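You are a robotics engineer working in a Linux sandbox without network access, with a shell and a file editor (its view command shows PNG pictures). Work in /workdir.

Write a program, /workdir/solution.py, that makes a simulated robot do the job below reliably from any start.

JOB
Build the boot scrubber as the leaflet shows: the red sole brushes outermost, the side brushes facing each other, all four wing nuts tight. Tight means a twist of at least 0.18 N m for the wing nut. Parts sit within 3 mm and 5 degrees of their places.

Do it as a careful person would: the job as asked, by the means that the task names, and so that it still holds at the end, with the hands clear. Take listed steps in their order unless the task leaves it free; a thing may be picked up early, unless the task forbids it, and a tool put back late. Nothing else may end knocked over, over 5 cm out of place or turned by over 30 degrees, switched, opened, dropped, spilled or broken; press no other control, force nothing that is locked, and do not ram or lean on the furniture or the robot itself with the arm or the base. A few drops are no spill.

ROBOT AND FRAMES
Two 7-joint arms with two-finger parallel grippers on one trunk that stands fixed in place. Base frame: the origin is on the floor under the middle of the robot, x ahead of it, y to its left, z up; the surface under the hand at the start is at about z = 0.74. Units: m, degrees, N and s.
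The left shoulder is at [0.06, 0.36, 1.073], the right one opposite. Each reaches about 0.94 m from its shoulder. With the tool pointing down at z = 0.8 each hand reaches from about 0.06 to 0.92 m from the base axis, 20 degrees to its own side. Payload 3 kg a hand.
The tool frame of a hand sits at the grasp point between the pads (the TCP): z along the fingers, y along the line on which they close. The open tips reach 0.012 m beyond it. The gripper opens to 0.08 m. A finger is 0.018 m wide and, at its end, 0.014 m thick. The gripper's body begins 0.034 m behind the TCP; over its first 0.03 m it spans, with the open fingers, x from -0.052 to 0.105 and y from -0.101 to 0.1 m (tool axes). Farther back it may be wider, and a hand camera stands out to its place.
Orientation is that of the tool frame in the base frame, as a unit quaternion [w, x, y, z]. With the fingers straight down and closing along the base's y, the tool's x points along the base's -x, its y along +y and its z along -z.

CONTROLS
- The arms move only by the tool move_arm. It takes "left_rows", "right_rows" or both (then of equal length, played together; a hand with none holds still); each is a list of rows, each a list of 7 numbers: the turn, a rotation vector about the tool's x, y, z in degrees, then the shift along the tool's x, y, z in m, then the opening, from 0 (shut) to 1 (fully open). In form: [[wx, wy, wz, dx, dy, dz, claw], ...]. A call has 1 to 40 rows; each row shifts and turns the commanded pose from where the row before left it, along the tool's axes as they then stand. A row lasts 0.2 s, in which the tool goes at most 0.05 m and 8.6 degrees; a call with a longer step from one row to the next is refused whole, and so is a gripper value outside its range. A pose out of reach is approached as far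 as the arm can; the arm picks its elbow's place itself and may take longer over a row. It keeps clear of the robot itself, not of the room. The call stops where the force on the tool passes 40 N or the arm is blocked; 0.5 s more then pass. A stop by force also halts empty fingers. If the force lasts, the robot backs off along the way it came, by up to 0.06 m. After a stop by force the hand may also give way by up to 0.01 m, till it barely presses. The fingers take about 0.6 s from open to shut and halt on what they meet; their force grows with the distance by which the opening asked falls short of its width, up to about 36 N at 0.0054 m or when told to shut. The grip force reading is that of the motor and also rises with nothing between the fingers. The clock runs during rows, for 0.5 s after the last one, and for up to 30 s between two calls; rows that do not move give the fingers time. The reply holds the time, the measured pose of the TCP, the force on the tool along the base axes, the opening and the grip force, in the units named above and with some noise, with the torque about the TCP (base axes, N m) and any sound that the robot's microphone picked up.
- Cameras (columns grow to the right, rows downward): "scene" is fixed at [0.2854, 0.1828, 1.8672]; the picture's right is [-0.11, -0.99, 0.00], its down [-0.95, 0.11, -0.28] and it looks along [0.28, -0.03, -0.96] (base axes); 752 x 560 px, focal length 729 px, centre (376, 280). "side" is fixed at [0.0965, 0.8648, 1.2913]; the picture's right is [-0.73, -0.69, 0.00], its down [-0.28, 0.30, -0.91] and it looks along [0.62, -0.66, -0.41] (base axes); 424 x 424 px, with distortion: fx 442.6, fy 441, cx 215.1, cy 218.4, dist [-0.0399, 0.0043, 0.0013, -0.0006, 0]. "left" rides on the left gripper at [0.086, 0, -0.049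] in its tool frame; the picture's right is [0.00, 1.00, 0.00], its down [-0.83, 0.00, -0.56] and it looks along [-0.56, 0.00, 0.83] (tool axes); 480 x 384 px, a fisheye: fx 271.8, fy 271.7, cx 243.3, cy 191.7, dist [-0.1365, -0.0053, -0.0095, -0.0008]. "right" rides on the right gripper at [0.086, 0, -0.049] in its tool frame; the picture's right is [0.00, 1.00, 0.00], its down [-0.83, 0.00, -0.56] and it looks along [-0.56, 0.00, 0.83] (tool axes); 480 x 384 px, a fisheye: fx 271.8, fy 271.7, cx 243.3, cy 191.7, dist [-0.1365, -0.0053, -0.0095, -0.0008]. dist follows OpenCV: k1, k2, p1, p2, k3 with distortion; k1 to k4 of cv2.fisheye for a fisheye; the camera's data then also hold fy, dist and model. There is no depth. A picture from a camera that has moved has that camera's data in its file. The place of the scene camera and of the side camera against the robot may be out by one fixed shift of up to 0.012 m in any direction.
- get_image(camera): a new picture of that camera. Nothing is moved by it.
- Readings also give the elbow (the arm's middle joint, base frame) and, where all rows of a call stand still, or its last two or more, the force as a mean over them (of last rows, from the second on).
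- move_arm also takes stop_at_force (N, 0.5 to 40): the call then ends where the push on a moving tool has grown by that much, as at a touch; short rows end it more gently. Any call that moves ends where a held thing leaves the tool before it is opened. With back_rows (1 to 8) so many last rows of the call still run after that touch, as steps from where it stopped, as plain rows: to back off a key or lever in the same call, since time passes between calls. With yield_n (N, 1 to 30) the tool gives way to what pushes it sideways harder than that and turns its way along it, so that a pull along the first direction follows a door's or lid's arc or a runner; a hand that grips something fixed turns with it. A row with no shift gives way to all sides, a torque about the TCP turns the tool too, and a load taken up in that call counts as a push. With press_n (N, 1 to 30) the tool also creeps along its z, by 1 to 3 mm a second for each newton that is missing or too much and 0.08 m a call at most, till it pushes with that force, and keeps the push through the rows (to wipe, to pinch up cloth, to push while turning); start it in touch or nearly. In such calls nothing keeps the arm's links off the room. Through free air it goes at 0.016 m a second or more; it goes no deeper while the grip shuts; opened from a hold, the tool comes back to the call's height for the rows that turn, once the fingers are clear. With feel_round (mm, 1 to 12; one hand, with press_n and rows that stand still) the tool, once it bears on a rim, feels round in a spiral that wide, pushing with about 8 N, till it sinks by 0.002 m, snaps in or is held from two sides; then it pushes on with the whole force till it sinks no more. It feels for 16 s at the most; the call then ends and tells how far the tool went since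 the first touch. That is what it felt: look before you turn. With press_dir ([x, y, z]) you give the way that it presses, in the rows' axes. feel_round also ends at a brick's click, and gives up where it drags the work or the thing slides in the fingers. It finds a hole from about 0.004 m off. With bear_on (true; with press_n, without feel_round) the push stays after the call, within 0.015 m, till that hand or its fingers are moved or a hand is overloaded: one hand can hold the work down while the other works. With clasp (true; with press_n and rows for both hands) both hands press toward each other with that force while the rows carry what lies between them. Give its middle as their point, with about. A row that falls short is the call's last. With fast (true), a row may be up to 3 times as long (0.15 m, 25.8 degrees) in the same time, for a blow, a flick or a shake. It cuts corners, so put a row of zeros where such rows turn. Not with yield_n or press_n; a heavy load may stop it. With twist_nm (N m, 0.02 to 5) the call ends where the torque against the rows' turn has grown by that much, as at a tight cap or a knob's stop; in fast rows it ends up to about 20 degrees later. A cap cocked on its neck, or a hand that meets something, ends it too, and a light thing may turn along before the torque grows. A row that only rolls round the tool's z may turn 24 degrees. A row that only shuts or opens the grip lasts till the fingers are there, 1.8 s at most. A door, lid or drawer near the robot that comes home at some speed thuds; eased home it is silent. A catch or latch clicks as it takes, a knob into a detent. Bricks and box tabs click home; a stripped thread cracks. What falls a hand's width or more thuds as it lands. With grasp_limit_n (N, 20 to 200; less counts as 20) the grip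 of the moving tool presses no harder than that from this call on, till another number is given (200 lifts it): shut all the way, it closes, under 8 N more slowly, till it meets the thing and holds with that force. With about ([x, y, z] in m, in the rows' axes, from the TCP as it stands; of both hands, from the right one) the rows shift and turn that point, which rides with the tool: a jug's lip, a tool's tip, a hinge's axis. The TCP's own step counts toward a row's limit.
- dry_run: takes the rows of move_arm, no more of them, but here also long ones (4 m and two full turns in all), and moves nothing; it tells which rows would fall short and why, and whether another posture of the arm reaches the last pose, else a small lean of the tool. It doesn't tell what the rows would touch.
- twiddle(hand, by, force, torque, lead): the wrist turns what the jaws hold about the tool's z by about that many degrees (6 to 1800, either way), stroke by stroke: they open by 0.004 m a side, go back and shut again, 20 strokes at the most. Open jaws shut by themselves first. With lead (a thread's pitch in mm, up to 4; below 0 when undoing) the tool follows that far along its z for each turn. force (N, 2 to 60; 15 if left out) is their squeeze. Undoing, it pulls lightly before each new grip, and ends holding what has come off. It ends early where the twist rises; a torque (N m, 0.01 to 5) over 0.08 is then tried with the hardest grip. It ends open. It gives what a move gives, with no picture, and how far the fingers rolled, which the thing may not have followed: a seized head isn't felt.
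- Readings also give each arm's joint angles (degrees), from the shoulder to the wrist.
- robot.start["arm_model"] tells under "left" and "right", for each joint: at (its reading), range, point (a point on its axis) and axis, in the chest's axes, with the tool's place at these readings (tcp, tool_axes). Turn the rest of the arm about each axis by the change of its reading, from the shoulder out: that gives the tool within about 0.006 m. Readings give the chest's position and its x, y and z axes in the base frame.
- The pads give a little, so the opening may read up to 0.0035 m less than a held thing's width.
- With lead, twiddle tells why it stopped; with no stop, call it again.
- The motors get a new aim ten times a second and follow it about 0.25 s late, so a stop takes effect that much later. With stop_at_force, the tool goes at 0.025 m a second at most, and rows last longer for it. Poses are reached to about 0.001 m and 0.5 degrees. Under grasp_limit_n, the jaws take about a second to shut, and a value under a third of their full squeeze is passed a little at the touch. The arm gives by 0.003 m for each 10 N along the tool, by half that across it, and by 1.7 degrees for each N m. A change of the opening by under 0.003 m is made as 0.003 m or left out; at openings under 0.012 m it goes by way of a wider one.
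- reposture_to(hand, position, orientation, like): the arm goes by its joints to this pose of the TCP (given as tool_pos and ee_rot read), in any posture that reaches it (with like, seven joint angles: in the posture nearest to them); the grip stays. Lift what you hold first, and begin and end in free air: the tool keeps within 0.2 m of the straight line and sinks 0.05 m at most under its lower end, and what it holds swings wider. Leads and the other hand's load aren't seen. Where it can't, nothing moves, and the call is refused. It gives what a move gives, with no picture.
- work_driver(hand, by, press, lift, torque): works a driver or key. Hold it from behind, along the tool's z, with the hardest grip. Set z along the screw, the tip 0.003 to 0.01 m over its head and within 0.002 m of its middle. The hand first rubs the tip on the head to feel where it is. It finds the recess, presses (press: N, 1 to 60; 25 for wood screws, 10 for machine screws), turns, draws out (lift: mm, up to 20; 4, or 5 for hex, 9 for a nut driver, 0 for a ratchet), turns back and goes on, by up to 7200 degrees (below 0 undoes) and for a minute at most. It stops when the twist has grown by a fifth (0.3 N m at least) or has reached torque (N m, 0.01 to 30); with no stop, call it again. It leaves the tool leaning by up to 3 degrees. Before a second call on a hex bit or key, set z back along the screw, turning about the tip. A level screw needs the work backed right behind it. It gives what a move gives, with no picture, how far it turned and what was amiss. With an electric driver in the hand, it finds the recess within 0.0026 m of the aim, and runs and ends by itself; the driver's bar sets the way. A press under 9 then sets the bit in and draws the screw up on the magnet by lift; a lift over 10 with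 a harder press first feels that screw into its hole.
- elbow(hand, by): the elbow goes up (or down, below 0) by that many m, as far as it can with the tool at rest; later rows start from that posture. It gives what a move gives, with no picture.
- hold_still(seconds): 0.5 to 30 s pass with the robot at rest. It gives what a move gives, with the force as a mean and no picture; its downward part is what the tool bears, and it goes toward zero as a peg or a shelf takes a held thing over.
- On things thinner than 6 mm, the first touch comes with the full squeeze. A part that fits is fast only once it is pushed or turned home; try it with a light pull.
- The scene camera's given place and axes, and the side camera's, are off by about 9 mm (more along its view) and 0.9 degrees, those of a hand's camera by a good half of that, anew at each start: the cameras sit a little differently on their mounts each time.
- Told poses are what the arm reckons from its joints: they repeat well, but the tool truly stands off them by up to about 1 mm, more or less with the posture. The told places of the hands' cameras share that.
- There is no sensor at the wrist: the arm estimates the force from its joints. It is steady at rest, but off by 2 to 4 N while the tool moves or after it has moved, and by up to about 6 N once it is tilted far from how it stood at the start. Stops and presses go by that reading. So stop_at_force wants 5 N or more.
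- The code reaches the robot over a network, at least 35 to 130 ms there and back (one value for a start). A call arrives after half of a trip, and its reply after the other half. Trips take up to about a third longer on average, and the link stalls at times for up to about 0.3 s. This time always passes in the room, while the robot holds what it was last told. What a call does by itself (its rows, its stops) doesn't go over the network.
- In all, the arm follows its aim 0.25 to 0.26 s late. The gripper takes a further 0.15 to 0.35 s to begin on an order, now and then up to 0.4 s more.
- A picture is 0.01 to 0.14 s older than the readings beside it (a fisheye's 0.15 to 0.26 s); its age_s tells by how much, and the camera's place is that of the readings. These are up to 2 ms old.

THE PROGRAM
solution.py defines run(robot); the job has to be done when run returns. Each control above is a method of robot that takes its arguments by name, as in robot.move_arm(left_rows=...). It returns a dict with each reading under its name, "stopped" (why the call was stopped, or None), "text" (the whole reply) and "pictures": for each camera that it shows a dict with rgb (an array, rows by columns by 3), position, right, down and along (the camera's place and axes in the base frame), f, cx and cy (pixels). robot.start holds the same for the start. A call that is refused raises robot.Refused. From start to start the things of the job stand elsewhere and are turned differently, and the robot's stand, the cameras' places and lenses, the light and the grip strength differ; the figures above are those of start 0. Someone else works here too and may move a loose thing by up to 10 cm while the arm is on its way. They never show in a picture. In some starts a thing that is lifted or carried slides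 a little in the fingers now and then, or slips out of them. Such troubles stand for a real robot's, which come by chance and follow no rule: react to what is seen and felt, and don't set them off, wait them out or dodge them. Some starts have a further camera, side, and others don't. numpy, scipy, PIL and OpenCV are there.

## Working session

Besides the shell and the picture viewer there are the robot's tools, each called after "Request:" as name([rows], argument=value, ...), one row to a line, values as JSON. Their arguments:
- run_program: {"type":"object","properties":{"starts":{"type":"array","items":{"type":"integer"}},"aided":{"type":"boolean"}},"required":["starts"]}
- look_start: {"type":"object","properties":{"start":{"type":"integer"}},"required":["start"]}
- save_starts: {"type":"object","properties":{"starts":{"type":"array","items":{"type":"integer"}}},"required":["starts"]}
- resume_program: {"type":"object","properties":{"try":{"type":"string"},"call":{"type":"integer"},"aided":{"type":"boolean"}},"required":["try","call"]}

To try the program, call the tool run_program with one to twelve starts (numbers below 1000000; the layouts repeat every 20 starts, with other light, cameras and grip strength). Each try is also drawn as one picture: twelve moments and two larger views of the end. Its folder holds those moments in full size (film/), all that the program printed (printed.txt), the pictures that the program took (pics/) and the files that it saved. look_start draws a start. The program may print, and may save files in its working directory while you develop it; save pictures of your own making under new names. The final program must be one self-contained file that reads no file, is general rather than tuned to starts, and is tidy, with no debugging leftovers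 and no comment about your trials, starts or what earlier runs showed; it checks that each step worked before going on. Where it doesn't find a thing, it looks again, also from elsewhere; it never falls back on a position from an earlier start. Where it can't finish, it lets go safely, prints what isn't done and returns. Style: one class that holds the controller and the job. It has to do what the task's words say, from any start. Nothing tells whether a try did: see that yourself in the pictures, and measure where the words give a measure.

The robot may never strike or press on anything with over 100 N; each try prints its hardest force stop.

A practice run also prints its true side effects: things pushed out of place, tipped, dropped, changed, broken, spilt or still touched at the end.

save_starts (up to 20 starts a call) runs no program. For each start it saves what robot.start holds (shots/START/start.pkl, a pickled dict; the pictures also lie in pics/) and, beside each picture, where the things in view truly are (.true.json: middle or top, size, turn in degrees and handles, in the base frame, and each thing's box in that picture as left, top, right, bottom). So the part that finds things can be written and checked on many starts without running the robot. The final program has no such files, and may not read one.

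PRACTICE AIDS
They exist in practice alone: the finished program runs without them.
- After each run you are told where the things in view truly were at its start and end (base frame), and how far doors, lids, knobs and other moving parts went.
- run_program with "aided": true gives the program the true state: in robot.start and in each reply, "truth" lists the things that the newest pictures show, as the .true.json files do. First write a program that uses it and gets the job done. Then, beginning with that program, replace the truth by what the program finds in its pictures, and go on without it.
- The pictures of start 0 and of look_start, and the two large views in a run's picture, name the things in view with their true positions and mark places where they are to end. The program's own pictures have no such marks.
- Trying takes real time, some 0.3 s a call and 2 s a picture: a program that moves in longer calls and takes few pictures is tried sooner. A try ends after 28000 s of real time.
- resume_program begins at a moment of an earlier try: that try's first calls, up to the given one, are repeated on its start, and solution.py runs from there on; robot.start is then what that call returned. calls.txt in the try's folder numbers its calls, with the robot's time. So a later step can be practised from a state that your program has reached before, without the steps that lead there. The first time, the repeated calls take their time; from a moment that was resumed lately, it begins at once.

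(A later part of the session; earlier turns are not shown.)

Request:
run_program(starts=[11,12,13,14,17,19], aided=true)

```text
start 11: the program ran to its end; ended at 240 s after 49 calls; force stops 0; side effects: none; picture: runs/009_start11/film.png
truly, at the start (base frame, m): scrubber base middle [0.664, 0.026, 0.795], turned -169.0 degrees; stiff sole brush middle [0.678, 0.337, 0.765], turned -90.0 degrees; soft sole brush middle [0.446, 0.302, 0.761], turned 4.0 degrees; soft sole brush middle [0.782, 0.355, 0.765], turned -121.0 degrees; stiff sole brush middle [0.612, 0.337, 0.765], turned -90.0 degrees; clamp bar middle [0.532, -0.212, 0.754], turned -174.0 degrees; side brush middle [0.662, -0.235, 0.767], turned 0.0 degrees; clamp bar middle [0.59, -0.235, 0.754], turned 0.0 degrees; side brush middle [0.748, -0.235, 0.767], turned 0.0 degrees; spacer middle [0.421, 0.228, 0.751], turned 55.0 degrees; spacer middle [0.638, 0.178, 0.76], turned 44.0 degrees; spacer middle [0.662, 0.215, 0.76], turned -97.0 degrees; spacer middle [0.744, 0.197, 0.76], turned -90.0 degrees; wing nut middle [0.551, -0.37, 0.758], turned -90.0 degrees; wing nut middle [0.617, -0.37, 0.758], turned -90.0 degrees; wing nut middle [0.683, -0.37, 0.758], turned -90.0 degrees
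truly, at the end (base frame, m): scrubber base middle [0.664, 0.025, 0.795], turned -169.0 degrees; stiff sole brush middle [0.678, 0.337, 0.765], turned -90.0 degrees; soft sole brush middle [0.446, 0.302, 0.761], turned 4.0 degrees; soft sole brush middle [0.782, 0.355, 0.765], turned -121.0 degrees; stiff sole brush middle [0.612, 0.337, 0.765], turned -90.0 degrees; clamp bar middle [0.532, -0.212, 0.754], turned -174.0 degrees; side brush middle [0.662, -0.235, 0.767], turned 0.0 degrees; clamp bar middle [0.59, -0.235, 0.754], turned 0.0 degrees; side brush middle [0.748, -0.235, 0.767], turned 0.0 degrees; spacer middle [0.421, 0.228, 0.751], turned 55.0 degrees; spacer middle [0.638, 0.178, 0.76], turned 44.0 degrees; spacer middle [0.662, 0.215, 0.76], turned -97.0 degrees; spacer middle [0.744, 0.197, 0.76], turned -90.0 degrees; wing nut middle [0.551, -0.37, 0.758], turned -90.0 degrees; wing nut middle [0.589, -0.036, 0.846], turned -59.0 degrees; wing nut middle [0.683, -0.37, 0.758], turned -90.0 degrees

start 12: the program ran to its end; ended at 61 s after 43 calls; force stops 0; side effects: none; picture: runs/009_start12/film.png
truly, at the start (base frame, m): scrubber base middle [0.676, -0.009, 0.795], turned 0.0 degrees; stiff sole brush middle [0.678, 0.337, 0.765], turned -90.0 degrees; soft sole brush middle [0.534, 0.373, 0.765], turned -99.0 degrees; soft sole brush middle [0.778, 0.337, 0.765], turned 80.0 degrees; stiff sole brush middle [0.612, 0.337, 0.765], turned -90.0 degrees; clamp bar middle [0.514, -0.191, 0.754], turned -176.0 degrees; side brush middle [0.662, -0.235, 0.767], turned 0.0 degrees; clamp bar middle [0.59, -0.235, 0.754], turned 0.0 degrees; side brush middle [0.748, -0.235, 0.767], turned 0.0 degrees; spacer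 middle [0.45, 0.218, 0.751], turned -121.0 degrees; spacer middle [0.608, 0.154, 0.751], turned -123.0 degrees; spacer middle [0.574, 0.185, 0.76], turned 79.0 degrees; spacer middle [0.762, 0.187, 0.76], turned -70.0 degrees; wing nut middle [0.551, -0.37, 0.758], turned -90.0 degrees; wing nut middle [0.606, -0.362, 0.756], turned 71.0 degrees; wing nut middle [0.694, -0.355, 0.756], turned 175.0 degrees
truly, at the end (base frame, m): scrubber base middle [0.675, -0.009, 0.795], turned 0.0 degrees; stiff sole brush middle [0.678, 0.337, 0.765], turned -90.0 degrees; soft sole brush middle [0.534, 0.373, 0.765], turned -99.0 degrees; soft sole brush middle [0.778, 0.337, 0.765], turned 80.0 degrees; stiff sole brush middle [0.612, 0.337, 0.765], turned -90.0 degrees; clamp bar middle [0.514, -0.191, 0.754], turned -176.0 degrees; side brush middle [0.662, -0.235, 0.767], turned 0.0 degrees; clamp bar middle [0.59, -0.235, 0.754], turned 0.0 degrees; side brush middle [0.748, -0.235, 0.767], turned 0.0 degrees; spacer middle [0.45, 0.218, 0.751], turned -121.0 degrees; spacer middle [0.608, 0.154, 0.751], turned -123.0 degrees; spacer middle [0.574, 0.185, 0.76], turned 79.0 degrees; spacer middle [0.762, 0.187, 0.76], turned -70.0 degrees; wing nut middle [0.59, -0.055, 0.851], turned -180.0 degrees; wing nut middle [0.606, -0.362, 0.756], turned 71.0 degrees; wing nut middle [0.694, -0.355, 0.756], turned 175.0 degrees

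start 13: the program ran to its end; ended at 64 s after 43 calls; force stops 1, the hardest at 40 N; side effects: none; picture: runs/009_start13/film.png
truly, at the start (base frame, m): scrubber base middle [0.627, 0.006, 0.795], turned -94.0 degrees; stiff sole brush middle [0.678, 0.337, 0.765], turned -90.0 degrees; soft sole brush middle [0.499, 0.355, 0.764], turned 124.0 degrees; soft sole brush middle [0.752, 0.389, 0.765], turned 93.0 degrees; stiff sole brush middle [0.612, 0.337, 0.765], turned -90.0 degrees; clamp bar middle [0.534, -0.235, 0.754], turned 0.0 degrees; side brush middle [0.662, -0.235, 0.767], turned 0.0 degrees; clamp bar middle [0.59, -0.235, 0.754], turned 0.0 degrees; side brush middle [0.748, -0.235, 0.767], turned 0.0 degrees; spacer middle [0.554, 0.242, 0.76], turned -7.0 degrees; spacer middle [0.57, 0.156, 0.751], turned -32.0 degrees; spacer middle [0.696, 0.17, 0.76], turned -165.0 degrees; spacer middle [0.766, 0.19, 0.76], turned -146.0 degrees; wing nut middle [0.798, -0.151, 0.747], turned -95.0 degrees; wing nut middle [0.617, -0.37, 0.758], turned -90.0 degrees; wing nut middle [0.683, -0.37, 0.758], turned -90.0 degrees
truly, at the end (base frame, m): scrubber base middle [0.626, 0.005, 0.795], turned -94.0 degrees; stiff sole brush middle [0.678, 0.337, 0.765], turned -90.0 degrees; soft sole brush middle [0.499, 0.355, 0.764], turned 124.0 degrees; soft sole brush middle [0.752, 0.389, 0.765], turned 93.0 degrees; stiff sole brush middle [0.612, 0.337, 0.765], turned -90.0 degrees; clamp bar middle [0.534, -0.235, 0.754], turned 0.0 degrees; side brush middle [0.662, -0.235, 0.767], turned 0.0 degrees; clamp bar middle [0.59, -0.235, 0.754], turned 0.0 degrees; side brush middle [0.748, -0.235, 0.767], turned 0.0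 degrees; spacer middle [0.554, 0.242, 0.76], turned -7.0 degrees; spacer middle [0.57, 0.156, 0.751], turned -32.0 degrees; spacer middle [0.696, 0.17, 0.76], turned -165.0 degrees; spacer middle [0.766, 0.19, 0.76], turned -146.0 degrees; wing nut middle [0.798, -0.151, 0.747], turned -95.0 degrees; wing nut middle [0.574, -0.076, 0.851], turned 68.0 degrees; wing nut middle [0.683, -0.37, 0.758], turned -90.0 degrees

start 14: the program ran to its end; ended at 128 s after 91 calls; force stops 2, the hardest at 41 N; side effects: none; picture: runs/009_start14/film.png
truly, at the start (base frame, m): scrubber base middle [0.696, 0.006, 0.795], turned -96.0 degrees; stiff sole brush middle [0.663, 0.326, 0.765], turned -86.0 degrees; soft sole brush middle [0.498, 0.313, 0.763], turned 109.0 degrees; soft sole brush middle [0.744, 0.393, 0.765], turned -103.0 degrees; stiff sole brush middle [0.613, 0.334, 0.765], turned -90.0 degrees; clamp bar middle [0.527, -0.229, 0.754], turned 175.0 degrees; side brush middle [0.662, -0.235, 0.767], turned 0.0 degrees; clamp bar middle [0.59, -0.235, 0.754], turned 0.0 degrees; side brush middle [0.748, -0.235, 0.767], turned 0.0 degrees; spacer middle [0.548, 0.194, 0.76], turned -90.0 degrees; spacer middle [0.585, 0.175, 0.76], turned -163.0 degrees; spacer middle [0.617, 0.149, 0.749], turned -7.0 degrees; spacer middle [0.727, 0.232, 0.76], turned 52.0 degrees; wing nut middle [0.549, -0.402, 0.756], turned -177.0 degrees; wing nut middle [0.639, -0.348, 0.756], turned 50.0 degrees; wing nut middle [0.683, -0.37, 0.758], turned -90.0 degrees
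truly, at the end (base frame, m): scrubber base middle [0.696, 0.006, 0.795], turned -96.0 degrees; stiff sole brush middle [0.663, 0.326, 0.765], turned -86.0 degrees; soft sole brush middle [0.498, 0.313, 0.763], turned 109.0 degrees; soft sole brush middle [0.744, 0.393, 0.765], turned -103.0 degrees; stiff sole brush middle [0.613, 0.334, 0.765], turned -90.0 degrees; clamp bar middle [0.527, -0.229, 0.754], turned 175.0 degrees; side brush middle [0.662, -0.235, 0.767], turned 0.0 degrees; clamp bar middle [0.59, -0.235, 0.754], turned 0.0 degrees; side brush middle [0.748, -0.235, 0.767], turned 0.0 degrees; spacer middle [0.548, 0.194, 0.76], turned -90.0 degrees; spacer middle [0.585, 0.175, 0.76], turned -163.0 degrees; spacer middle [0.617, 0.149, 0.749], turned -7.0 degrees; spacer middle [0.727, 0.232, 0.76], turned 52.0 degrees; wing nut middle [0.549, -0.402, 0.756], turned -177.0 degrees; wing nut middle [0.639, -0.348, 0.756], turned 50.0 degrees; wing nut middle [0.683, -0.37, 0.758], turned -90.0 degrees

start 17: the program ran to its end; ended at 156 s after 106 calls; force stops 5, the hardest at 46 N; side effects: none; picture: runs/009_start17/film.png
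truly, at the start (base frame, m): scrubber base middle [0.625, -0.035, 0.795], turned -90.0 degrees; stiff sole brush middle [0.673, 0.271, 0.765], turned -89.0 degrees; soft sole brush middle [0.471, 0.255, 0.762], turned 45.0 degrees; soft sole brush middle [0.739, 0.272, 0.765], turned -89.0 degrees; stiff sole brush middle [0.585, 0.327, 0.765], turned -89.0 degrees; clamp bar middle [0.534, -0.285, 0.754], turned 0.0 degrees; side brush middle [0.662, -0.285, 0.767], turned 0.0 degrees; clamp bar middle [0.59, -0.285, 0.754], turned 0.0 degrees; side brush middle [0.734, -0.284, 0.767], turned -3.0 degrees; spacer middle [0.556, 0.153, 0.76], turned 173.0 degrees; spacer middle [0.685, 0.106, 0.76], turned 111.0 degrees; spacer middle [0.6, 0.126, 0.76], turned -63.0 degrees; spacer middle [0.795, 0.266, 0.749], turned -81.0 degrees; wing nut middle [0.584, -0.445, 0.756], turned 144.0 degrees; wing nut middle [0.634, -0.423, 0.756], turned 157.0 degrees; wing nut middle [0.69, -0.405, 0.756], turned 110.0 degrees
truly, at the end (base frame, m): scrubber base middle [0.625, -0.035, 0.795], turned -90.0 degrees; stiff sole brush middle [0.673, 0.271, 0.765], turned -89.0 degrees; soft sole brush middle [0.471, 0.255, 0.762], turned 45.0 degrees; soft sole brush middle [0.739, 0.272, 0.765], turned -89.0 degrees; stiff sole brush middle [0.585, 0.327, 0.765], turned -89.0 degrees; clamp bar middle [0.624, -0.12, 0.765], turned -90.0 degrees; side brush middle [0.679, -0.283, 0.767], turned 0.0 degrees; clamp bar middle [0.59, -0.285, 0.754], turned 0.0 degrees; side brush middle [0.74, -0.283, 0.767], turned -2.0 degrees; spacer middle [0.556, 0.153, 0.76], turned 173.0 degrees; spacer middle [0.685, 0.106, 0.76], turned 111.0 degrees; spacer middle [0.6, 0.126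, 0.76], turned -63.0 degrees; spacer middle [0.795, 0.266, 0.749], turned -81.0 degrees; wing nut middle [0.584, -0.445, 0.756], turned 144.0 degrees; wing nut middle [0.635, -0.423, 0.756], turned 157.0 degrees; wing nut middle [0.69, -0.405, 0.756], turned 110.0 degrees

start 19: the program ran to its end; ended at 192 s after 123 calls; force stops 2, the hardest at 50 N; side effects: none; picture: runs/009_start19/film.png
truly, at the start (base frame, m): scrubber base middle [0.671, -0.051, 0.795], turned -91.0 degrees; stiff sole brush middle [0.728, 0.287, 0.765], turned -90.0 degrees; soft sole brush middle [0.494, 0.187, 0.756], turned -91.0 degrees; soft sole brush middle [0.793, 0.332, 0.765], turned 78.0 degrees; stiff sole brush middle [0.662, 0.287, 0.765], turned -90.0 degrees; clamp bar middle [0.584, -0.285, 0.754], turned 0.0 degrees; side brush middle [0.712, -0.285, 0.767], turned 0.0 degrees; clamp bar middle [0.64, -0.285, 0.754], turned 0.0 degrees; side brush middle [0.798, -0.285, 0.767], turned 0.0 degrees; spacer middle [0.612, 0.281, 0.76], turned -67.0 degrees; spacer middle [0.63, 0.156, 0.76], turned 59.0 degrees; spacer middle [0.65, 0.096, 0.749], turned 3.0 degrees; spacer middle [0.794, 0.147, 0.76], turned -90.0 degrees; wing nut middle [0.601, -0.42, 0.758], turned -90.0 degrees; wing nut middle [0.638, -0.409, 0.756], turned 37.0 degrees; wing nut middle [0.76, -0.409, 0.756], turned -137.0 degrees
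truly, at the end (base frame, m): scrubber base middle [0.671, -0.051, 0.795], turned -91.0 degrees; stiff sole brush middle [0.728, 0.287, 0.765], turned -90.0 degrees; soft sole brush middle [0.494, 0.187, 0.756], turned -91.0 degrees; soft sole brush middle [0.793, 0.332, 0.765], turned 78.0 degrees; stiff sole brush middle [0.74, -0.039, 0.774], turned -90.0 degrees; clamp bar middle [0.584, -0.285, 0.754], turned 0.0 degrees; side brush middle [0.712, -0.285, 0.767], turned 0.0 degrees; clamp bar middle [0.64, -0.285, 0.754], turned 0.0 degrees; side brush middle [0.798, -0.285, 0.767], turned 0.0 degrees; spacer middle [0.627, 0.035, 0.765], turned -99.0 degrees; spacer middle [0.718, 0.033, 0.765], turned 28.0 degrees; spacer middle [0.65, 0.096, 0.749], turned 3.0 degrees; spacer middle [0.624, -0.136, 0.765], turned -131.0 degrees; wing nut middle [0.601, -0.42, 0.758], turned -90.0 degrees; wing nut middle [0.638, -0.409, 0.756], turned 37.0 degrees; wing nut middle [0.76, -0.409, 0.756], turned -137.0 degrees
```

```bash
cd /workdir/runs; for s in 11 12 13; do echo == $s; cut -c1-1500 009_start$s/out.txt; done; tail -12 009_start13/calls2.txt | cut -c1-330
```

```text
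== 11
twiddle mount [ 1.42  1.56 -0.81] rv [0.54 0.2  0.09] base [664.04  25.37 739.97] rv [  -0.01   -0.   -168.99]
33.5 wing nut [ 617.29 -369.7   748.67] rv [  0.11  -0.08 -89.82]
44.4 grasp err [ 0.15 -0.2  -0.6 ] rv [0.37 0.34 0.01]
45.6 width 0.0137 36.8
48.1 held [-0.23  0.   14.6 ] rv [179.63  -0.02   0.54] -> [ 1.37  0.14 14.91] rv [179.61   0.13  -4.52]
56.2 above [ 0.65 -1.07 -0.05] rv [-0.19  0.3   0.03]
58.7 nut part at [ 85.05  45.24 101.22] stopped in row 8 (right hand): the force on the tool changed by as much as was asked; the commanded pose now lies on the row's line, as far along as the tool got [0.5, 1.0, 2.5]
62.7 feel [ 84.74  45.54 101.17] clock: 62.7
left_tool_pos: [0.3602, 0.4195, 1.0498]
left_ee_rot: [0.0, -0.001, 1.0, 0.0]
left_contact_force: [-0.5, 0.2, -0.1]
left_mean force: [-0.31, 0.12, 0.05]
left_ft_torque: [-0.06, 0.06, -0.02]
left_width: 0.0802
left_grasp_force: 0.1
left_joint angles: [-3.7, -44.7, -7.3, 161.1, -5.7, 63.4, -6.2]
left_elbow: [-0.104, 0.3599, 1.3548]
right_tool_pos: [0.5889, -0.035, 0.8558]
right_ee_rot: [0.004, -0.265, 0.964, -0.002]
right_contact_force: [-0.2, 1.9, 2.3]
right_mean force: [-0.4, 0.81, 7.51]
right_ft_torque: [-0.12, -0.13, -0.06]
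right_width: 0.0137
right_grasp_force: 36.7
right_joint angles: [18.1, 30.0, 14.0, 111.7, -11.7, 39.3, 8.7]
right_elbow: [0.27, -0.2701, 1.3069]
right joints allow a turn about the tool's z of: [150.0, -240.0]
the right tool went since the first touch: [-0.0001, 0.0, 0.0]
chest position: [0.0001, -0.0, 1.0729]
chest axes: [[1.0, 0.0, 0.0], [0.0, 1.0, 0.0], [0.0, 0.0, 1.0]]
stopped in row 3 (right hand): it sank and bears again, or is held from two sides; the commanded pose is now the measured one
118.8 [85.4  45.9  99.07] clock: 118.8
left_tool_pos: [0.3601, 0.4195, 1.0499]
left_ee_rot: [0.0, -0.001, 1.0, 0.0]
left_contact_force: [0.7, -0.4, -0.4]
left_mean force: [0.68, -0.39, -0.35]
left_ft_torque: [0.05, 0.03, 0.05]
left_width: 0.0802
left_grasp_force: 0.1
left_joint angles: [-3.7, -44.7, -7.3, 161.1, -5.7, 63.4, -6.3]
left_elbow: [-0.104, 0.3599, 1.3548]
right_tool_pos: [0.5884, -0.0353, 0.8537]
right_ee_rot: [0.0, -0.265, 0.964, -0.007]
right_contact_force: [1.3, 2.7, 1.9]
right_mean force: [0.96, 2.75, 1.78]
right_ft_torque: [-0.36, 0.24, -0.11]
right_width: 0.0433
right_grasp_force: 0.0
right_joint angles: [27.9, 29.5, 3.9, 111.6, -4.3, 39.2, 3.9]
right_elbow: [0.258, -0.249, 1.307]
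chest position: [0.0001, -0.0, 1.0729]
chest axes: [[1.0, 0.0, 0.0], [0.0, 1.0, 0.0], [0.0, 0.0, 1.0]]
fingers rolled: 720.0
strokes: 6
176.1 [85.51 46.71 96.36] clock: 176.1
left_tool_pos: [0.3601, 0.4195, 1.0499]
left_ee_rot: [0.0, -0.001, 1.0, 0.0]
left_contact_force: [1.6, -1.9, 0.3]
left_mean force: [1.53, -1.87, 0.07]
left_ft_torque: [-0.09, 0.28, 0.06]
left_width: 0.0802
left_grasp_force: 0.1
left_joint angles: [-3.7, -44.7, -7.3, 161.1, -5.7, 63.4, -6.3]
left_elbow: [-0.104, 0.3599, 1.3548]
right_tool_pos: [0.5888, -0.0357, 0.851]
right_ee_rot: [0.008, 0.701, 0.713, -0.005]
right_contact_force: [-0.6, 2.9, 3.2]
right_mean force: [-0.62, 2.88, 3.33]
right_ft_torque: [-0.27, -0.03, -0.33]
right_width: 0.0433
right_grasp_force: 0.1
right_joint angles: [46.2, 30.8, -15.1, 111.2, 10.5, 39.6, 114.1]
right_elbow: [0.2352, -0.2082, 1.3031]
chest position: [0.0001, -0.0, 1.0729]
chest axes: [[1.0, 0.0, 0.0], [0.0, 1.0, 0.0], [0.0, 0.0, 1.0]]
fingers rolled: 720.0
strokes: 4
237.1 [85.46 46.15 94.5 ] clock: 237.1
left_tool_pos: [0.3601, 0.4195, 1.0498]
left_ee_rot: [0.0, -0.001, 1.0, 0.0]
left_contact_force: [0.9, 0.6, 1.3]
left_mean force: [0.89, 0.54, 1.23]
left_ft_torque: [-0.26, 0.33, 0.21]
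left_width: 0.0802
left_grasp_force: 0.0
left_joint angles: [-3.7, -44.7, -7.3, 161.1, -5.7, 63.4, -6.3]
left_elbow: [-0.104, 0.3599, 1.3548]
right_tool_pos: [0.5888, -0.0354, 0.8491]
right_ee_rot: [0.004, 0.705, 0.709, -0.006]
right_contact_force: [-1.1, 0.6, 2.6]
right_mean force: [-1.18, 0.49, 2.65]
right_ft_torque: [0.13, 0.06, -0.21]
right_width: 0.0441
right_grasp_force: 0.1
right_joint angles: [47.9, 31.4, -16.9, 111.0, 12.7, 39.9, 113.1]
right_elbow: [0.2329, -0.204, 1.302]
chest position: [0.0001, -0.0, 1.0729]
chest axes: [[1.0, 0.0, 0.0], [0.0, 1.0, 0.0], [0.0, 0.0, 1.0]]
fingers rolled: 720.0
strokes: 5
238.3 let go  0.0502
right_grasp_force: 0.1
right_joint angles: [47.9, 31.4, -16.9, 111.0, 12.7, 39.9, 113.1]
right_elbow: [0.2329, -0.204, 1.302]
right joints allow a turn about the tool's z of: [30.0, -360.0]
chest position: [0.0001, -0.0, 1.0729]
chest axes: [[1.0, 0.0, 0.0], [0.0, 1.0, 0.0], [0.0, 0.0, 1.0]]
239.7 [{'name': 'scrubber base', 'centre': [0.664, 0.025, 0.795], 'size': [0.23, 0.2, 0.11], 'yaw': -169.0, 'tilt': 0, 'foot_top_z': [0.74, 0.85]}, {'name': 'wing nut', 'centre': [0.589, -0.036, 0.846], 'size': [0.034, 0.014, 0.019], 'yaw': -59.0, 'tilt': 0, 'foot_top_z': [0.837, 0.855]}]
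real 364 s, cpu 2 s, calls 49, pics 16
== 12
strokes2 mount [-3.37 -2.11 -0.35] rv [ 0.28  0.31 -0.15] base [675.8   -8.99 739.9 ] rv [ 0.   -0.01  0.01]
32.4 wing nut [ 551.06 -369.5   747.79] rv [ -0.04  -0.03 -91.46]
43.2 grasp err [0.31 0.12 0.7 ] rv [ 0.01  0.12 -0.32]
44.3 width 0.0137 34.1
47.1 held [-0.34  0.   13.3 ] rv [179.99   0.51   0.19] -> [-0.54 -0.08 13.5 ] rv [179.94   0.39   1.83]
54.7 above [ 0.17  0.87 -0.29] rv [-0.21 -0.28  0.18]
57.2 nut part at [-85.04 -45.87 100.93] stopped in row 8 (right hand): the force on the tool changed by as much as was asked; the commanded pose now lies on the row's line, as far along as the tool got [1.1, -0.6, 2.5]
58.5 0 [-85.2  -45.66 100.66] 0.0137 [1.4, -2.9, 0.9] [0.08, 0.4, 0.05] stopped in row 3 (right hand): the torque grew by the amount asked; the commanded pose is now the measured one {'stopped in row 3 (right hand)': 'the torque grew by the amount asked; the commanded pose is now the measured one'}
59.9 let go  0.0497
right_grasp_force: 0.1
right_joint angles: [27.6, 28.3, 2.4, 113.6, -2.1, 38.3, 32.2]
right_elbow: [0.2549, -0.2539, 1.3121]
right joints allow a turn about the tool's z of: [120.0, -270.0]
chest position: [-0.0, 0.0002, 1.0727]
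chest axes: [[1.0, 0.0, 0.0], [0.0, 1.0, 0.0], [0.0, 0.0, 1.0]]
61.2 [{'name': 'scrubber base', 'centre': [0.675, -0.009, 0.795], 'size': [0.23, 0.2, 0.11], 'yaw': 0.0, 'tilt': 0, 'foot_top_z': [0.74, 0.85]}, {'name': 'wing nut', 'centre': [0.59, -0.055, 0.851], 'size': [0.034, 0.014, 0.019], 'yaw': -180.0, 'tilt': 0, 'foot_top_z': [0.842, 0.86]}]
real 98 s, cpu 2 s, calls 43, pics 13
== 13
strokes mount [1.34 1.18 4.28] rv [-0.08 -0.09  0.1 ] base [627.29   5.98 739.62] rv [ -0.06   0.01 -93.55]
33.1 wing nut [ 616.21 -369.56  748.23] rv [ -0.03   0.05 -89.27]
43.8 grasp err [-0.19 -0.04 -0.42] rv [ 0.37 -0.15  0.08]
45.0 width 0.0137 28.5
47.5 held [ 0.23  0.   14.42] rv [179.63  -0.13  -0.23] -> [ 0.83  0.14 14.62] rv [179.65  -0.04   1.19]
55.7 above [-0.39  1.07  0.3 ] rv [-0.27  0.12  0.36]
58.2 nut part at [ 85.22 -45.64 100.97] stopped in row 8 (right hand): the force on the tool changed by as much as was asked; the commanded pose now lies on the row's line, as far along as the tool got [0.8, 0.8, 2.2]
60.7 0 [ 85.27 -49.11  98.5 ] 0.0139 [-11.0, -1.9, 6.3] [-0.03, 0.03, 0.22] stopped in row 8 (right hand): the force on the tool passed its limit at 40 N (the readings are from after the stop); the commanded pose is now the measured one {'right hand out of reach, approached as far as the arm can': 'row 8 (row 8: joint 7 at its end (1 is at the shoulder); short by 0.0 m and 22.0 degrees)', 'stops so far': '1, the hardest at 40 N', 'stopped in row 8 (right hand)': 'the force on the tool passed its limit at 40 N (the readings are from after the stop); the commanded pose is now the measured one'}
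62.3 let go oint angles: [65.3, 31.5, -37.2, 117.7, 30.9, 40.9, 119.9]
right_elbow: [0.198, -0.1801, 1.3082]
right joints allow a turn about the tool's z of: [10.0, -360.0]
chest position: [0.0001, -0.0, 1.0731]
chest axes: [[1.0, 0.0, 0.0], [0.0, 1.0, 0.0], [0.0, 0.0, 1.0]]
stops so far: 1, the hardest at 40 N
63.7 [{'name': 'scrubber base', 'centre': [0.626, 0.005, 0.795], 'size': [0.23, 0.2, 0.11], 'yaw': -94.0, 'tilt': 0, 'foot_top_z': [0.74, 0.85]}, {'name': 'wing nut', 'centre': [0.574, -0.076, 0.851], 'size': [0.034, 0.014, 0.019], 'yaw': 68.0, 'tilt': 0, 'foot_top_z': [0.841, 0.86]}]
real 103 s, cpu 2 s, calls 43, pics 13
32 51.7 move_arm r 3  [0.5755, -0.0762, 0.869] w 0.0137 29.4 F [-1.1, 0.4, 0.0] T [0.08, -0.13, 0.18]  
33 52.7 move_arm r 2  [0.5762, -0.0768, 0.869] w 0.0137 29.1 F [-0.7, 1.1, -0.1] T [-0.05, -0.09, 0.22]  
34 53.7 move_arm r 2  [0.5767, -0.0759, 0.8687] w 0.0137 29.6 F [-0.6, 1.0, -0.2] T [-0.1, -0.12, 0.1]  
35 54.7 move_arm r 2  [0.5759, -0.0771, 0.8698] w 0.0137 29.4 F [-0.3, 0.4, -0.3] T [0.03, -0.05, 0.25]  
36 55.7 move_arm r 2  [0.5761, -0.0752, 0.8688] w 0.0137 29.1 F [0.6, 0.4, -1.0] T [0.0, 0.03, 0.08]  
37 pic right #10 above
38 58.2 move_arm r 8 {'stop_at_force': 6} [0.5767, -0.0763, 0.8551] w 0.0137 28.8 F [0.8, 0.8, 2.2] T [0.0, 0.15, 0.15] stopped in row 8 (right hand): the force on the tool changed by as much as was asked; the  {'stopped in row 8 (right hand)': "the force on the tool changed by as much as was asked; the commanded pose now lies o
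39 pic right #11 touch
40 60.7 move_arm r 8 {'press_n': 4, 'twist_nm': 0.3} [0.5736, -0.0769, 0.8527] w 0.0139 28.9 F [-11.0, -1.9, 6.3] T [-0.03, 0.03, 0.22] stopped in row 8 (right hand): the force on the tool passed its limit at 40 N (the reading {'right hand out of reach, approached as far as the arm can': 'row 8 (row 8: joint 7 at its end (1 is a
41 62.3 move_arm r 1  [0.5736, -0.0769, 0.8527] w 0.0499 0.1 F [0.0, 0.8, 1.0] T [0.0, 0.11, 0.16]  {'stops so far': '1, the hardest at 40 N'}
42 63.7 move_arm r 4  [0.5761, -0.0776, 0.9195] w 0.0499 0.1 F [-1.1, -0.5, -0.4] T [0.04, -0.18, 0.0]  {'stops so far': '1, the hardest at 40 N'}
43 pic right #12 after
```

```bash
cd /workdir/runs; head -34 009_start14/out.txt | cut -c1-200; grep -n -i 'force\|block' 009_start14/calls2.txt | grep -v stop_at | cut -c1-250; for s in 17 19; do echo == $s; cut -c1-420 009_start$s/out.txt;  grep -n -i 'force\|block' 009_start$s/calls2.txt | grep -v stop_at | cut -c1-200; done
```

```text
touch mount [-1.01  0.69 -9.55] rv [-0.28  0.19 -0.28] base [694.95   6.6  740.14] rv [  0.02   0.01 -96.24]
with pitch [-0.22 -0.2  -0.19] rv [-0.07  0.07 -0.04] [694.82   6.78 740.41] rv [  0.02  -0.   -96.18]
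53.0 plate tip at 63.96956124006782 raw 63.89999999999996 [0.6, -0.6, 0.1] [0.1, -0.3, -0.2]
54.0    free [2.1, -2.3, -0.8] [ -4.28  -1.02 -40.77] rv [-3.03 -1.52 -0.85]
59.5 stud tip at 110.46956124006792 raw 110.40000000000006 [1.0, -1.6, 1.0] [0.8, -1.5, 1.3]
60.9    free [0.2, -1.1, 0.3] [-0.5   0.58  0.13] rv [ 0.25 -0.06 -0.15]
66.3 stud2 tip at 110.5695612400679 raw 110.50000000000006 [-0.2, -1.5, 0.0] [-0.2, -1.5, 0.2]
67.7    free [-0.3, -1.7, -1.0] [-0.21  0.5  -0.47] rv [-0.04  0.22  0.05]
74.1 table tip at 0.5695612400678058 raw 0.4999999999999556 [0.5, -2.8, 1.9] [0.6, -2.8, 2.0]
75.4    free [1.0, -2.1, 1.7] [0.26 0.41 0.03] rv [-0.14  0.08 -0.13]
82.1 mat tip at 9.269561240067848 raw 9.199999999999996 [1.7, -0.2, 0.0] [1.4, -0.2, 0.1]
83.5    free [0.3, 1.4, -0.2] [-0.    0.63 -0.17] rv [ 0.12 -0.11 -0.01]
87.5 move [-0.96 -0.26 -0.51] rv [-0.11  0.11 -0.11]
88.4     corr [0.34 0.64 0.29] rv [-0.11  0.11 -0.23]
89.4     corr [ 0.04 -0.26  0.39] rv [-0.11  0.    0.34]
90.4     corr [ 0.04  0.64 -1.21] rv [ 0.23  0.   -0.  ]
91.3     down [ 0.24 -0.36  0.59] rv [ 0.23  0.   -0.  ]
92.3     down [ 0.24 -0.36 -0.01] rv [-0.34  0.    0.  ]
93.3     down [ 0.14  0.84 -0.01] rv [ 0.34  0.   -0.  ]
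94.2 move [-0.05  0.51  0.04] rv [ 0.34  0.   -0.  ]
95.2     corr [-0.05  0.31 -0.06] rv [-0.34  0.    0.  ]
96.3     corr [-0.15 -0.89  0.04] rv [ 0.34  0.   -0.  ]
97.3     corr [-0.15  0.21 -0.06] rv [-0.23  0.    0.  ]
98.2     down [0.05 0.21 0.04] rv [-0.34  0.    0.  ]
99.2     down [-0.25  0.11  0.64] rv [ 0.34  0.   -0.  ]
100.2     down [-0.35 -0.09 -0.46] rv [ 0.34  0.   -0.  ]
101.1 move [ 0.35  0.6  -0.01] rv [ 0.11 -0.34 -0.  ]
102.1     corr [ 0.35 -0.5   0.19] rv [ 0.11  0.23 -0.  ]
103.0     corr [-0.55 -0.7  -1.21] rv [-0.46 -0.34  0.  ]
104.0     corr [-0.55  0.8   0.39] rv [ 0.34  0.34 -0.  ]
105.0     down [ 0.85 -0.2   0.29] rv [-0.23 -0.11  0.  ]
106.1     down [-0.45 -0.4   0.49] rv [ 0.34 -0.11 -0.  ]
107.1     down [ 0.55  0.8  -0.91] rv [-0.23  0.34  0.  ]
108.8 move [-0.21  1.19 -0.83] rv [-0.23  0.34  0.  ]
29:29 50.6 move_arm r 10  [0.6926, 0.0142, 0.8155] w 0.0022 0.0 F [0.7, -0.3, -0.7] T [0.03, -0.12, -0.18] stopped in row 10 (right hand): the force on the tool passed its limit at 40 N (the readin {'stops so far': '1, the hardest at 40 N', 'stopped 
32:32 54.0 move_arm r 4  [0.6966, 0.0146, 0.8127] w 0.0 0.0 F [2.1, -2.3, -0.8] T [0.15, 0.09, -0.16] stopped in row 2 (right hand): the force on the tool passed its limit at 41 N (the reading {'stops so far': '2, the hardest at 41 N', 'stopped in ro
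== 17
bar mount [-1.3   5.56 -4.91] rv [ 0.27 -0.3  -0.12] base [624.99 -34.78 739.68] rv [ -0.01   0.02 -89.99]
31.5 base moved [-0.26 -0.33  0.12] rv [ 0.1  -0.    0.01]
37.8 clamp bar [ 533.85 -284.77  746.36] rv [-0.22 -0.12 89.98]
48.7 grasp err [ 0.59  0.02 -0.44] rv [-0.3   0.34 -0.03]
50.0 width 0.0265 0.1
52.5 held [-0.68  0.   14.44] rv [ -0.04 179.66   0.47] -> [-1.64 -0.07 18.44] rv [  0.04 178.97   0.46]
60.9 above [ 0.02 -0.04  0.03] rv [-0.04 -0.25  0.04]
66.1 clamp bar part at [85.39 -1.65 71.76] None [0.3, 3.7, 1.7]
67.3 let go ht_joint angles: [22.7, 31.7, 0.2, 112.8, 0.4, 36.0, 22.4]
right_elbow: [0.278, -0.2691, 1.299]
right joints allow a turn about the tool's z of: [130.0, -260.0]
chest position: [-0.0001, 0.0, 1.0729]
chest axes: [[1.0, 0.0, 0.0], [0.0, 1.0, 0.0], [0.0, 0.0, 1.0]]
stops so far: 1, the hardest at 40 N
68.9 [{'name': 'scrubber base', 'centre': [0.625, -0.035, 0.795], 'size': [0.23, 0.2, 0.11], 'yaw': -90.0, 'tilt': 0, 'foot_top_z': [0.74, 0.85]}, {'name': 'clamp bar', 'centre': [0.624, -0.12, 0.765], 'size': [0.024, 0.17, 0.01], 'yaw': -90.0, 'tilt': 9, 'foot_top_z': [0.758, 0.772]}]
74.9 base moved [-0.13 -0.2  -0.38] rv [0.03 0.04 0.01]
81.0 clamp bar [ 589.66 -284.7   746.68] rv [-0.17 -0.2  90.  ]
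92.0 grasp err [-0.08  0.13 -0.29] rv [-0.15  0.26 -0.16]
93.0 width 0.0363 2.1
96.0 held [ 0.02  0.   14.29] rv [ -0.25 179.74   0.24] -> [-0.01 -0.1  14.15] rv [ -0.3  179.51   0.24]
104.5 above [ 0.97 -0.13  0.2 ] rv [-0.26 -0.03 -0.39]
109.8 clamp bar part at [-83.52   1.51  70.21] None [1.7, 0.9, 1.0]
111.2 let go ht_joint angles: [33.3, 44.2, 3.0, 90.2, -2.8, 45.9, 37.3]
right_elbow: [0.291, -0.2028, 1.242]
right joints allow a turn about the tool's z of: [110.0, -270.0]
chest position: [-0.0001, 0.0, 1.0729]
chest axes: [[1.0, 0.0, 0.0], [0.0, 1.0, 0.0], [0.0, 0.0, 1.0]]
stops so far: 2, the hardest at 40 N
112.8 [{'name': 'scrubber base', 'centre': [0.625, -0.035, 0.795], 'size': [0.23, 0.2, 0.11], 'yaw': -90.0, 'tilt': 0, 'foot_top_z': [0.74, 0.85]}, {'name': 'clamp bar', 'centre': [0.624, -0.12, 0.765], 'size': [0.024, 0.17, 0.01], 'yaw': -90.0, 'tilt': 9, 'foot_top_z': [0.758, 0.772]}]
118.8 base moved [0.03 0.12 0.01] rv [ 0.06 -0.    0.  ]
124.9 side brush [ 650.25 -284.94  746.62] rv [  0.44  -0.66 -89.83]
135.7 grasp err [  0.8   -6.94 -17.35] rv [ 2.54 -0.13  0.17]
137.0 width 0.0237 22.4
139.8 held [-0.63  0.   46.42] rv [177.46  -0.26  -0.2 ] -> [-1.28  0.07 46.87] rv [177.48  -0.75  -0.67]
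148.2 above [-0.05 -0.73 -0.73] rv [-0.27  0.06 -0.09]
153.5 side brush part at [85.5  -0.91 69.68] None [1.8, 0.2, 3.0]
154.9 let go nt angles: [-2.2, 34.1, 27.3, 111.7, -24.2, 39.6, -140.1]
right_elbow: [0.2991, -0.3309, 1.2928]
right joints allow a turn about the tool's z of: [310.0, -90.0]
chest position: [-0.0001, 0.0, 1.0729]
chest axes: [[1.0, 0.0, 0.0], [0.0, 1.0, 0.0], [0.0, 0.0, 1.0]]
stops so far: 5, the hardest at 46 N
156.2 [{'name': 'scrubber base', 'centre': [0.625, -0.035, 0.795], 'size': [0.23, 0.2, 0.11], 'yaw': -90.0, 'tilt': 0, 'foot_top_z': [0.74, 0.85]}, {'name': 'clamp bar', 'centre': [0.624, -0.12, 0.765], 'size': [0.024, 0.17, 0.01], 'yaw': -90.0, 'tilt': 9, 'foot_top_z': [0.758, 0.772]}]
real 217 s, cpu 2 s, calls 106, pics 31
31:31 50.0 move_arm r 1  [0.5355, -0.2865, 0.7616] w 0.0265 0.1 F [0.4, 0.9, 1.7] T [-0.1, 0.02, -0.02] stopped in row 1 (right hand): the force on the tool passed its limit at 40 N (the reading {'sto
61:61 93.0 move_arm r 1  [0.5899, -0.2863, 0.7625] w 0.0363 2.1 F [1.1, -0.2, 1.4] T [0.02, 0.2, 0.08] stopped in row 1 (right hand): the force on the tool passed its limit at 40 N (the reading {'stop
87:87 132.9 move_arm r 2  [0.6707, -0.2863, 0.7945] w 0.0692 0.0 F [-1.6, 1.6, 4.2] T [-0.01, -0.05, 0.02] stopped in row 2 (right hand): the force on the tool passed its limit at 44 N (the reading {'
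89:89 134.8 move_arm r 2  [0.6709, -0.2866, 0.7944] w 0.0692 0.0 F [-1.2, 0.7, 4.9] T [-0.2, 0.04, -0.01] stopped in row 2 (right hand): the force on the tool passed its limit at 46 N (the reading {'s
91:91 137.0 move_arm r 1  [0.672, -0.2863, 0.7947] w 0.0237 22.4 F [1.5, 1.5, 3.5] T [-0.21, 0.0, -0.04] stopped in row 1 (right hand): the force on the tool passed its limit at 43 N (the reading {'st
== 19
left mount [ 4.38  3.14 -6.21] rv [ 0.05 -0.07  0.03] base [669.48 -51.55 739.27] rv [ -0.     0.04 -90.88]
35.1 red sole brush [661.18 286.64 747.63] rv [  0.17  -0.52 -90.25]
46.6 grasp err [-0.16 -0.08  0.4 ] rv [ 0.11 -0.27 -0.09]
48.3 width 0.0258 20.9
51.2 held [ 0.23  0.   14.6 ] rv [   0.13 -179.73    0.18] -> [-0.62 -0.02 14.3 ] rv [   0.05 -179.56    0.18]
61.3 above [ -0.39   2.64 -18.6 ] rv [-0.55  0.01  0.02]
62.6 sole part at [-0.48 72.64 47.43] stopped in row 3 (left hand): the force on the tool changed by as much as was asked; the commanded pose now lies on the row's line, as far along as the tool got [-0.6, -1.8, 3.5]
79.6 feel [-1.27 69.42 48.12] clock: 79.6
left_tool_pos: [0.74, -0.0509, 0.8021]
left_ee_rot: [0.005, 0.719, 0.695, 0.005]
left_contact_force: [5.5, -3.6, 7.8]
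left_mean force: [0.33, -0.56, 6.38]
left_ft_torque: [0.23, -0.09, 0.05]
left_width: 0.0
left_grasp_force: 16.7
left_joint angles: [24.0, 70.0, 15.0, 47.8, -16.3, 63.1, -55.5]
left_elbow: [0.3481, 0.209, 1.1061]
right_tool_pos: [0.3611, -0.4197, 1.0507]
right_ee_rot: [0.0, 0.0, 1.0, 0.001]
right_contact_force: [2.4, -2.0, -1.0]
right_mean force: [2.64, -1.42, -0.1]
right_ft_torque: [0.36, 0.06, 0.0]
right_width: 0.0801
right_grasp_force: 0.1
right_joint angles: [-4.
81.5 sole part at [-1.67 69.88 47.58] stopped in row 5 (left hand): the force on the tool changed by as much as was asked; the commanded pose now lies on the row's line, as far along as the tool got [-0.2, -0.6, 3.8]
82.7 let go oint angles: [-4.2, -44.4, -6.8, 160.9, -5.2, 63.4, -6.7]
right_elbow: [-0.1029, -0.358, 1.3559]
left joints allow a turn about the tool's z of: [160.0, -180.0]
chest position: [0.0002, -0.0, 1.0731]
chest axes: [[1.0, 0.0, 0.0], [0.0, 1.0, 0.0], [0.0, 0.0, 1.0]]
stops so far: 2, the hardest at 50 N
84.3 [{'name': 'scrubber base', 'centre': [0.671, -0.051, 0.795], 'size': [0.23, 0.2, 0.11], 'yaw': -91.0, 'tilt': 0, 'foot_top_z': [0.74, 0.85]}, {'name': 'stiff sole brush', 'centre': [0.74, -0.039, 0.774], 'size': [0.19, 0.026, 0.032], 'yaw': -90.0, 'tilt': 3, 'foot_top_z': [0.754, 0.794]}]
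92.1 spacer [610.71 280.29 748.02] rv [ 0.    0.01 -0.2 ]
100.6 grasp err [ 0.6  -0.42 -0.51] rv [ 0.   -0.24 -0.31]
101.8 width 0.0171 21.0
104.4 held [-0.51  0.   22.51] rv [   0.49 -179.76    0.  ] -> [-0.6  -0.02 22.78] rv [   0.48 -179.65   -0.01]
112.3 above [-0.72  0.5   0.8 ] rv [-0.14  0.13 -0.08]
118.1 spacer part at [-84.04 -45.19  65.1 ] None [-2.6, -0.2, -2.0]
119.5 let go oint angles: [-4.2, -44.4, -6.8, 160.9, -5.2, 63.4, -6.7]
right_elbow: [-0.1029, -0.358, 1.3559]
left joints allow a turn about the tool's z of: [240.0, -150.0]
chest position: [0.0002, -0.0, 1.0731]
chest axes: [[1.0, 0.0, 0.0], [0.0, 1.0, 0.0], [0.0, 0.0, 1.0]]
stops so far: 2, the hardest at 50 N
121.1 [{'name': 'scrubber base', 'centre': [0.671, -0.051, 0.795], 'size': [0.23, 0.2, 0.11], 'yaw': -91.0, 'tilt': 0, 'foot_top_z': [0.74, 0.85]}, {'name': 'stiff sole brush', 'centre': [0.74, -0.039, 0.774], 'size': [0.19, 0.026, 0.032], 'yaw': -90.0, 'tilt': 3, 'foot_top_z': [0.754, 0.794]}, {'name': 'spacer', 'centre': [0.627, 0.035, 0.765], 'size': [0.018, 0.017, 0.022], 'yaw': -99.0, 'tilt': 0, 'foot_top_z': [0
127.2 spacer [628.48 155.28 747.98] rv [ 0.04 -0.05  0.37]
135.7 grasp err [-0.18 -0.49  0.84] rv [0.04 0.05 0.14]
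137.0 width 0.0174 21.1
139.8 held [ 0.17  0.   21.16] rv [  0.21 179.95  -0.06] -> [-0.18 -0.01 22.1 ] rv [  -0.21 -179.99    0.04]
147.4 above [-0.52 -0.26  0.28] rv [-0.23  0.09  0.45]
153.2 spacer part at [-84.88  45.59  64.94] None [-0.5, 1.0, -1.7]
154.6 let go oint angles: [-4.2, -44.4, -6.8, 160.9, -5.2, 63.4, -6.7]
right_elbow: [-0.1029, -0.358, 1.3559]
left joints allow a turn about the tool's z of: [230.0, -140.0]
chest position: [0.0002, -0.0, 1.0731]
chest axes: [[1.0, 0.0, 0.0], [0.0, 1.0, 0.0], [0.0, 0.0, 1.0]]
stops so far: 2, the hardest at 50 N
156.2 [{'name': 'scrubber base', 'centre': [0.671, -0.051, 0.795], 'size': [0.23, 0.2, 0.11], 'yaw': -91.0, 'tilt': 0, 'foot_top_z': [0.74, 0.85]}, {'name': 'stiff sole brush', 'centre': [0.74, -0.039, 0.774], 'size': [0.19, 0.026, 0.032], 'yaw': -90.0, 'tilt': 3, 'foot_top_z': [0.754, 0.794]}, {'name': 'spacer', 'centre': [0.627, 0.035, 0.765], 'size': [0.018, 0.017, 0.022], 'yaw': -99.0, 'tilt': 0, 'foot_top_z': [0
162.5 spacer [792.43 146.19 748.43] rv [ 0.05 -0.13  0.36]
170.8 grasp err [ 0.85 -0.47  0.68] rv [ 0.05 -0.22  0.24]
172.0 width 0.0174 21.4
175.0 held [-0.77  0.   21.32] rv [  -0.38 -179.78    0.08] -> [-0.86 -0.03 22.58] rv [  0.38 179.2   -0.04]
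183.2 above [-0.54 -0.58  0.45] rv [-0.16  0.22  0.25]
189.2 spacer part at [ 85.68 -46.08  66.31] None [-1.0, -0.8, -1.7]
190.4 let go oint angles: [-4.2, -44.5, -6.8, 160.9, -5.2, 63.4, -6.7]
right_elbow: [-0.1029, -0.358, 1.3559]
left joints allow a turn about the tool's z of: [230.0, -130.0]
chest position: [0.0002, -0.0, 1.0731]
chest axes: [[1.0, 0.0, 0.0], [0.0, 1.0, 0.0], [0.0, 0.0, 1.0]]
stops so far: 2, the hardest at 50 N
192.0 [{'name': 'scrubber base', 'centre': [0.671, -0.051, 0.795], 'size': [0.23, 0.2, 0.11], 'yaw': -91.0, 'tilt': 0, 'foot_top_z': [0.74, 0.85]}, {'name': 'stiff sole brush', 'centre': [0.74, -0.039, 0.774], 'size': [0.19, 0.026, 0.032], 'yaw': -90.0, 'tilt': 3, 'foot_top_z': [0.754, 0.794]}, {'name': 'spacer', 'centre': [0.627, 0.035, 0.765], 'size': [0.018, 0.017, 0.022], 'yaw': -99.0, 'tilt': 0, 'foot_top_z': [0
real 298 s, cpu 2 s, calls 123, pics 32
33:33 58.3 move_arm l 2  [0.7413, -0.0522, 0.8014] w 0.0 16.7 F [-2.2, 2.0, 2.7] T [-0.12, 0.04, -0.14] stopped in row 2 (left hand): the force on the tool passed its limit at 50 N (the readings {'sto
35:35 60.2 move_arm l 2  [0.7421, -0.0526, 0.8016] w 0.0 16.5 F [-2.8, 0.1, 3.7] T [-0.22, -0.04, 0.04] stopped in row 2 (left hand): the force on the tool passed its limit at 41 N (the readings {'sto
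```

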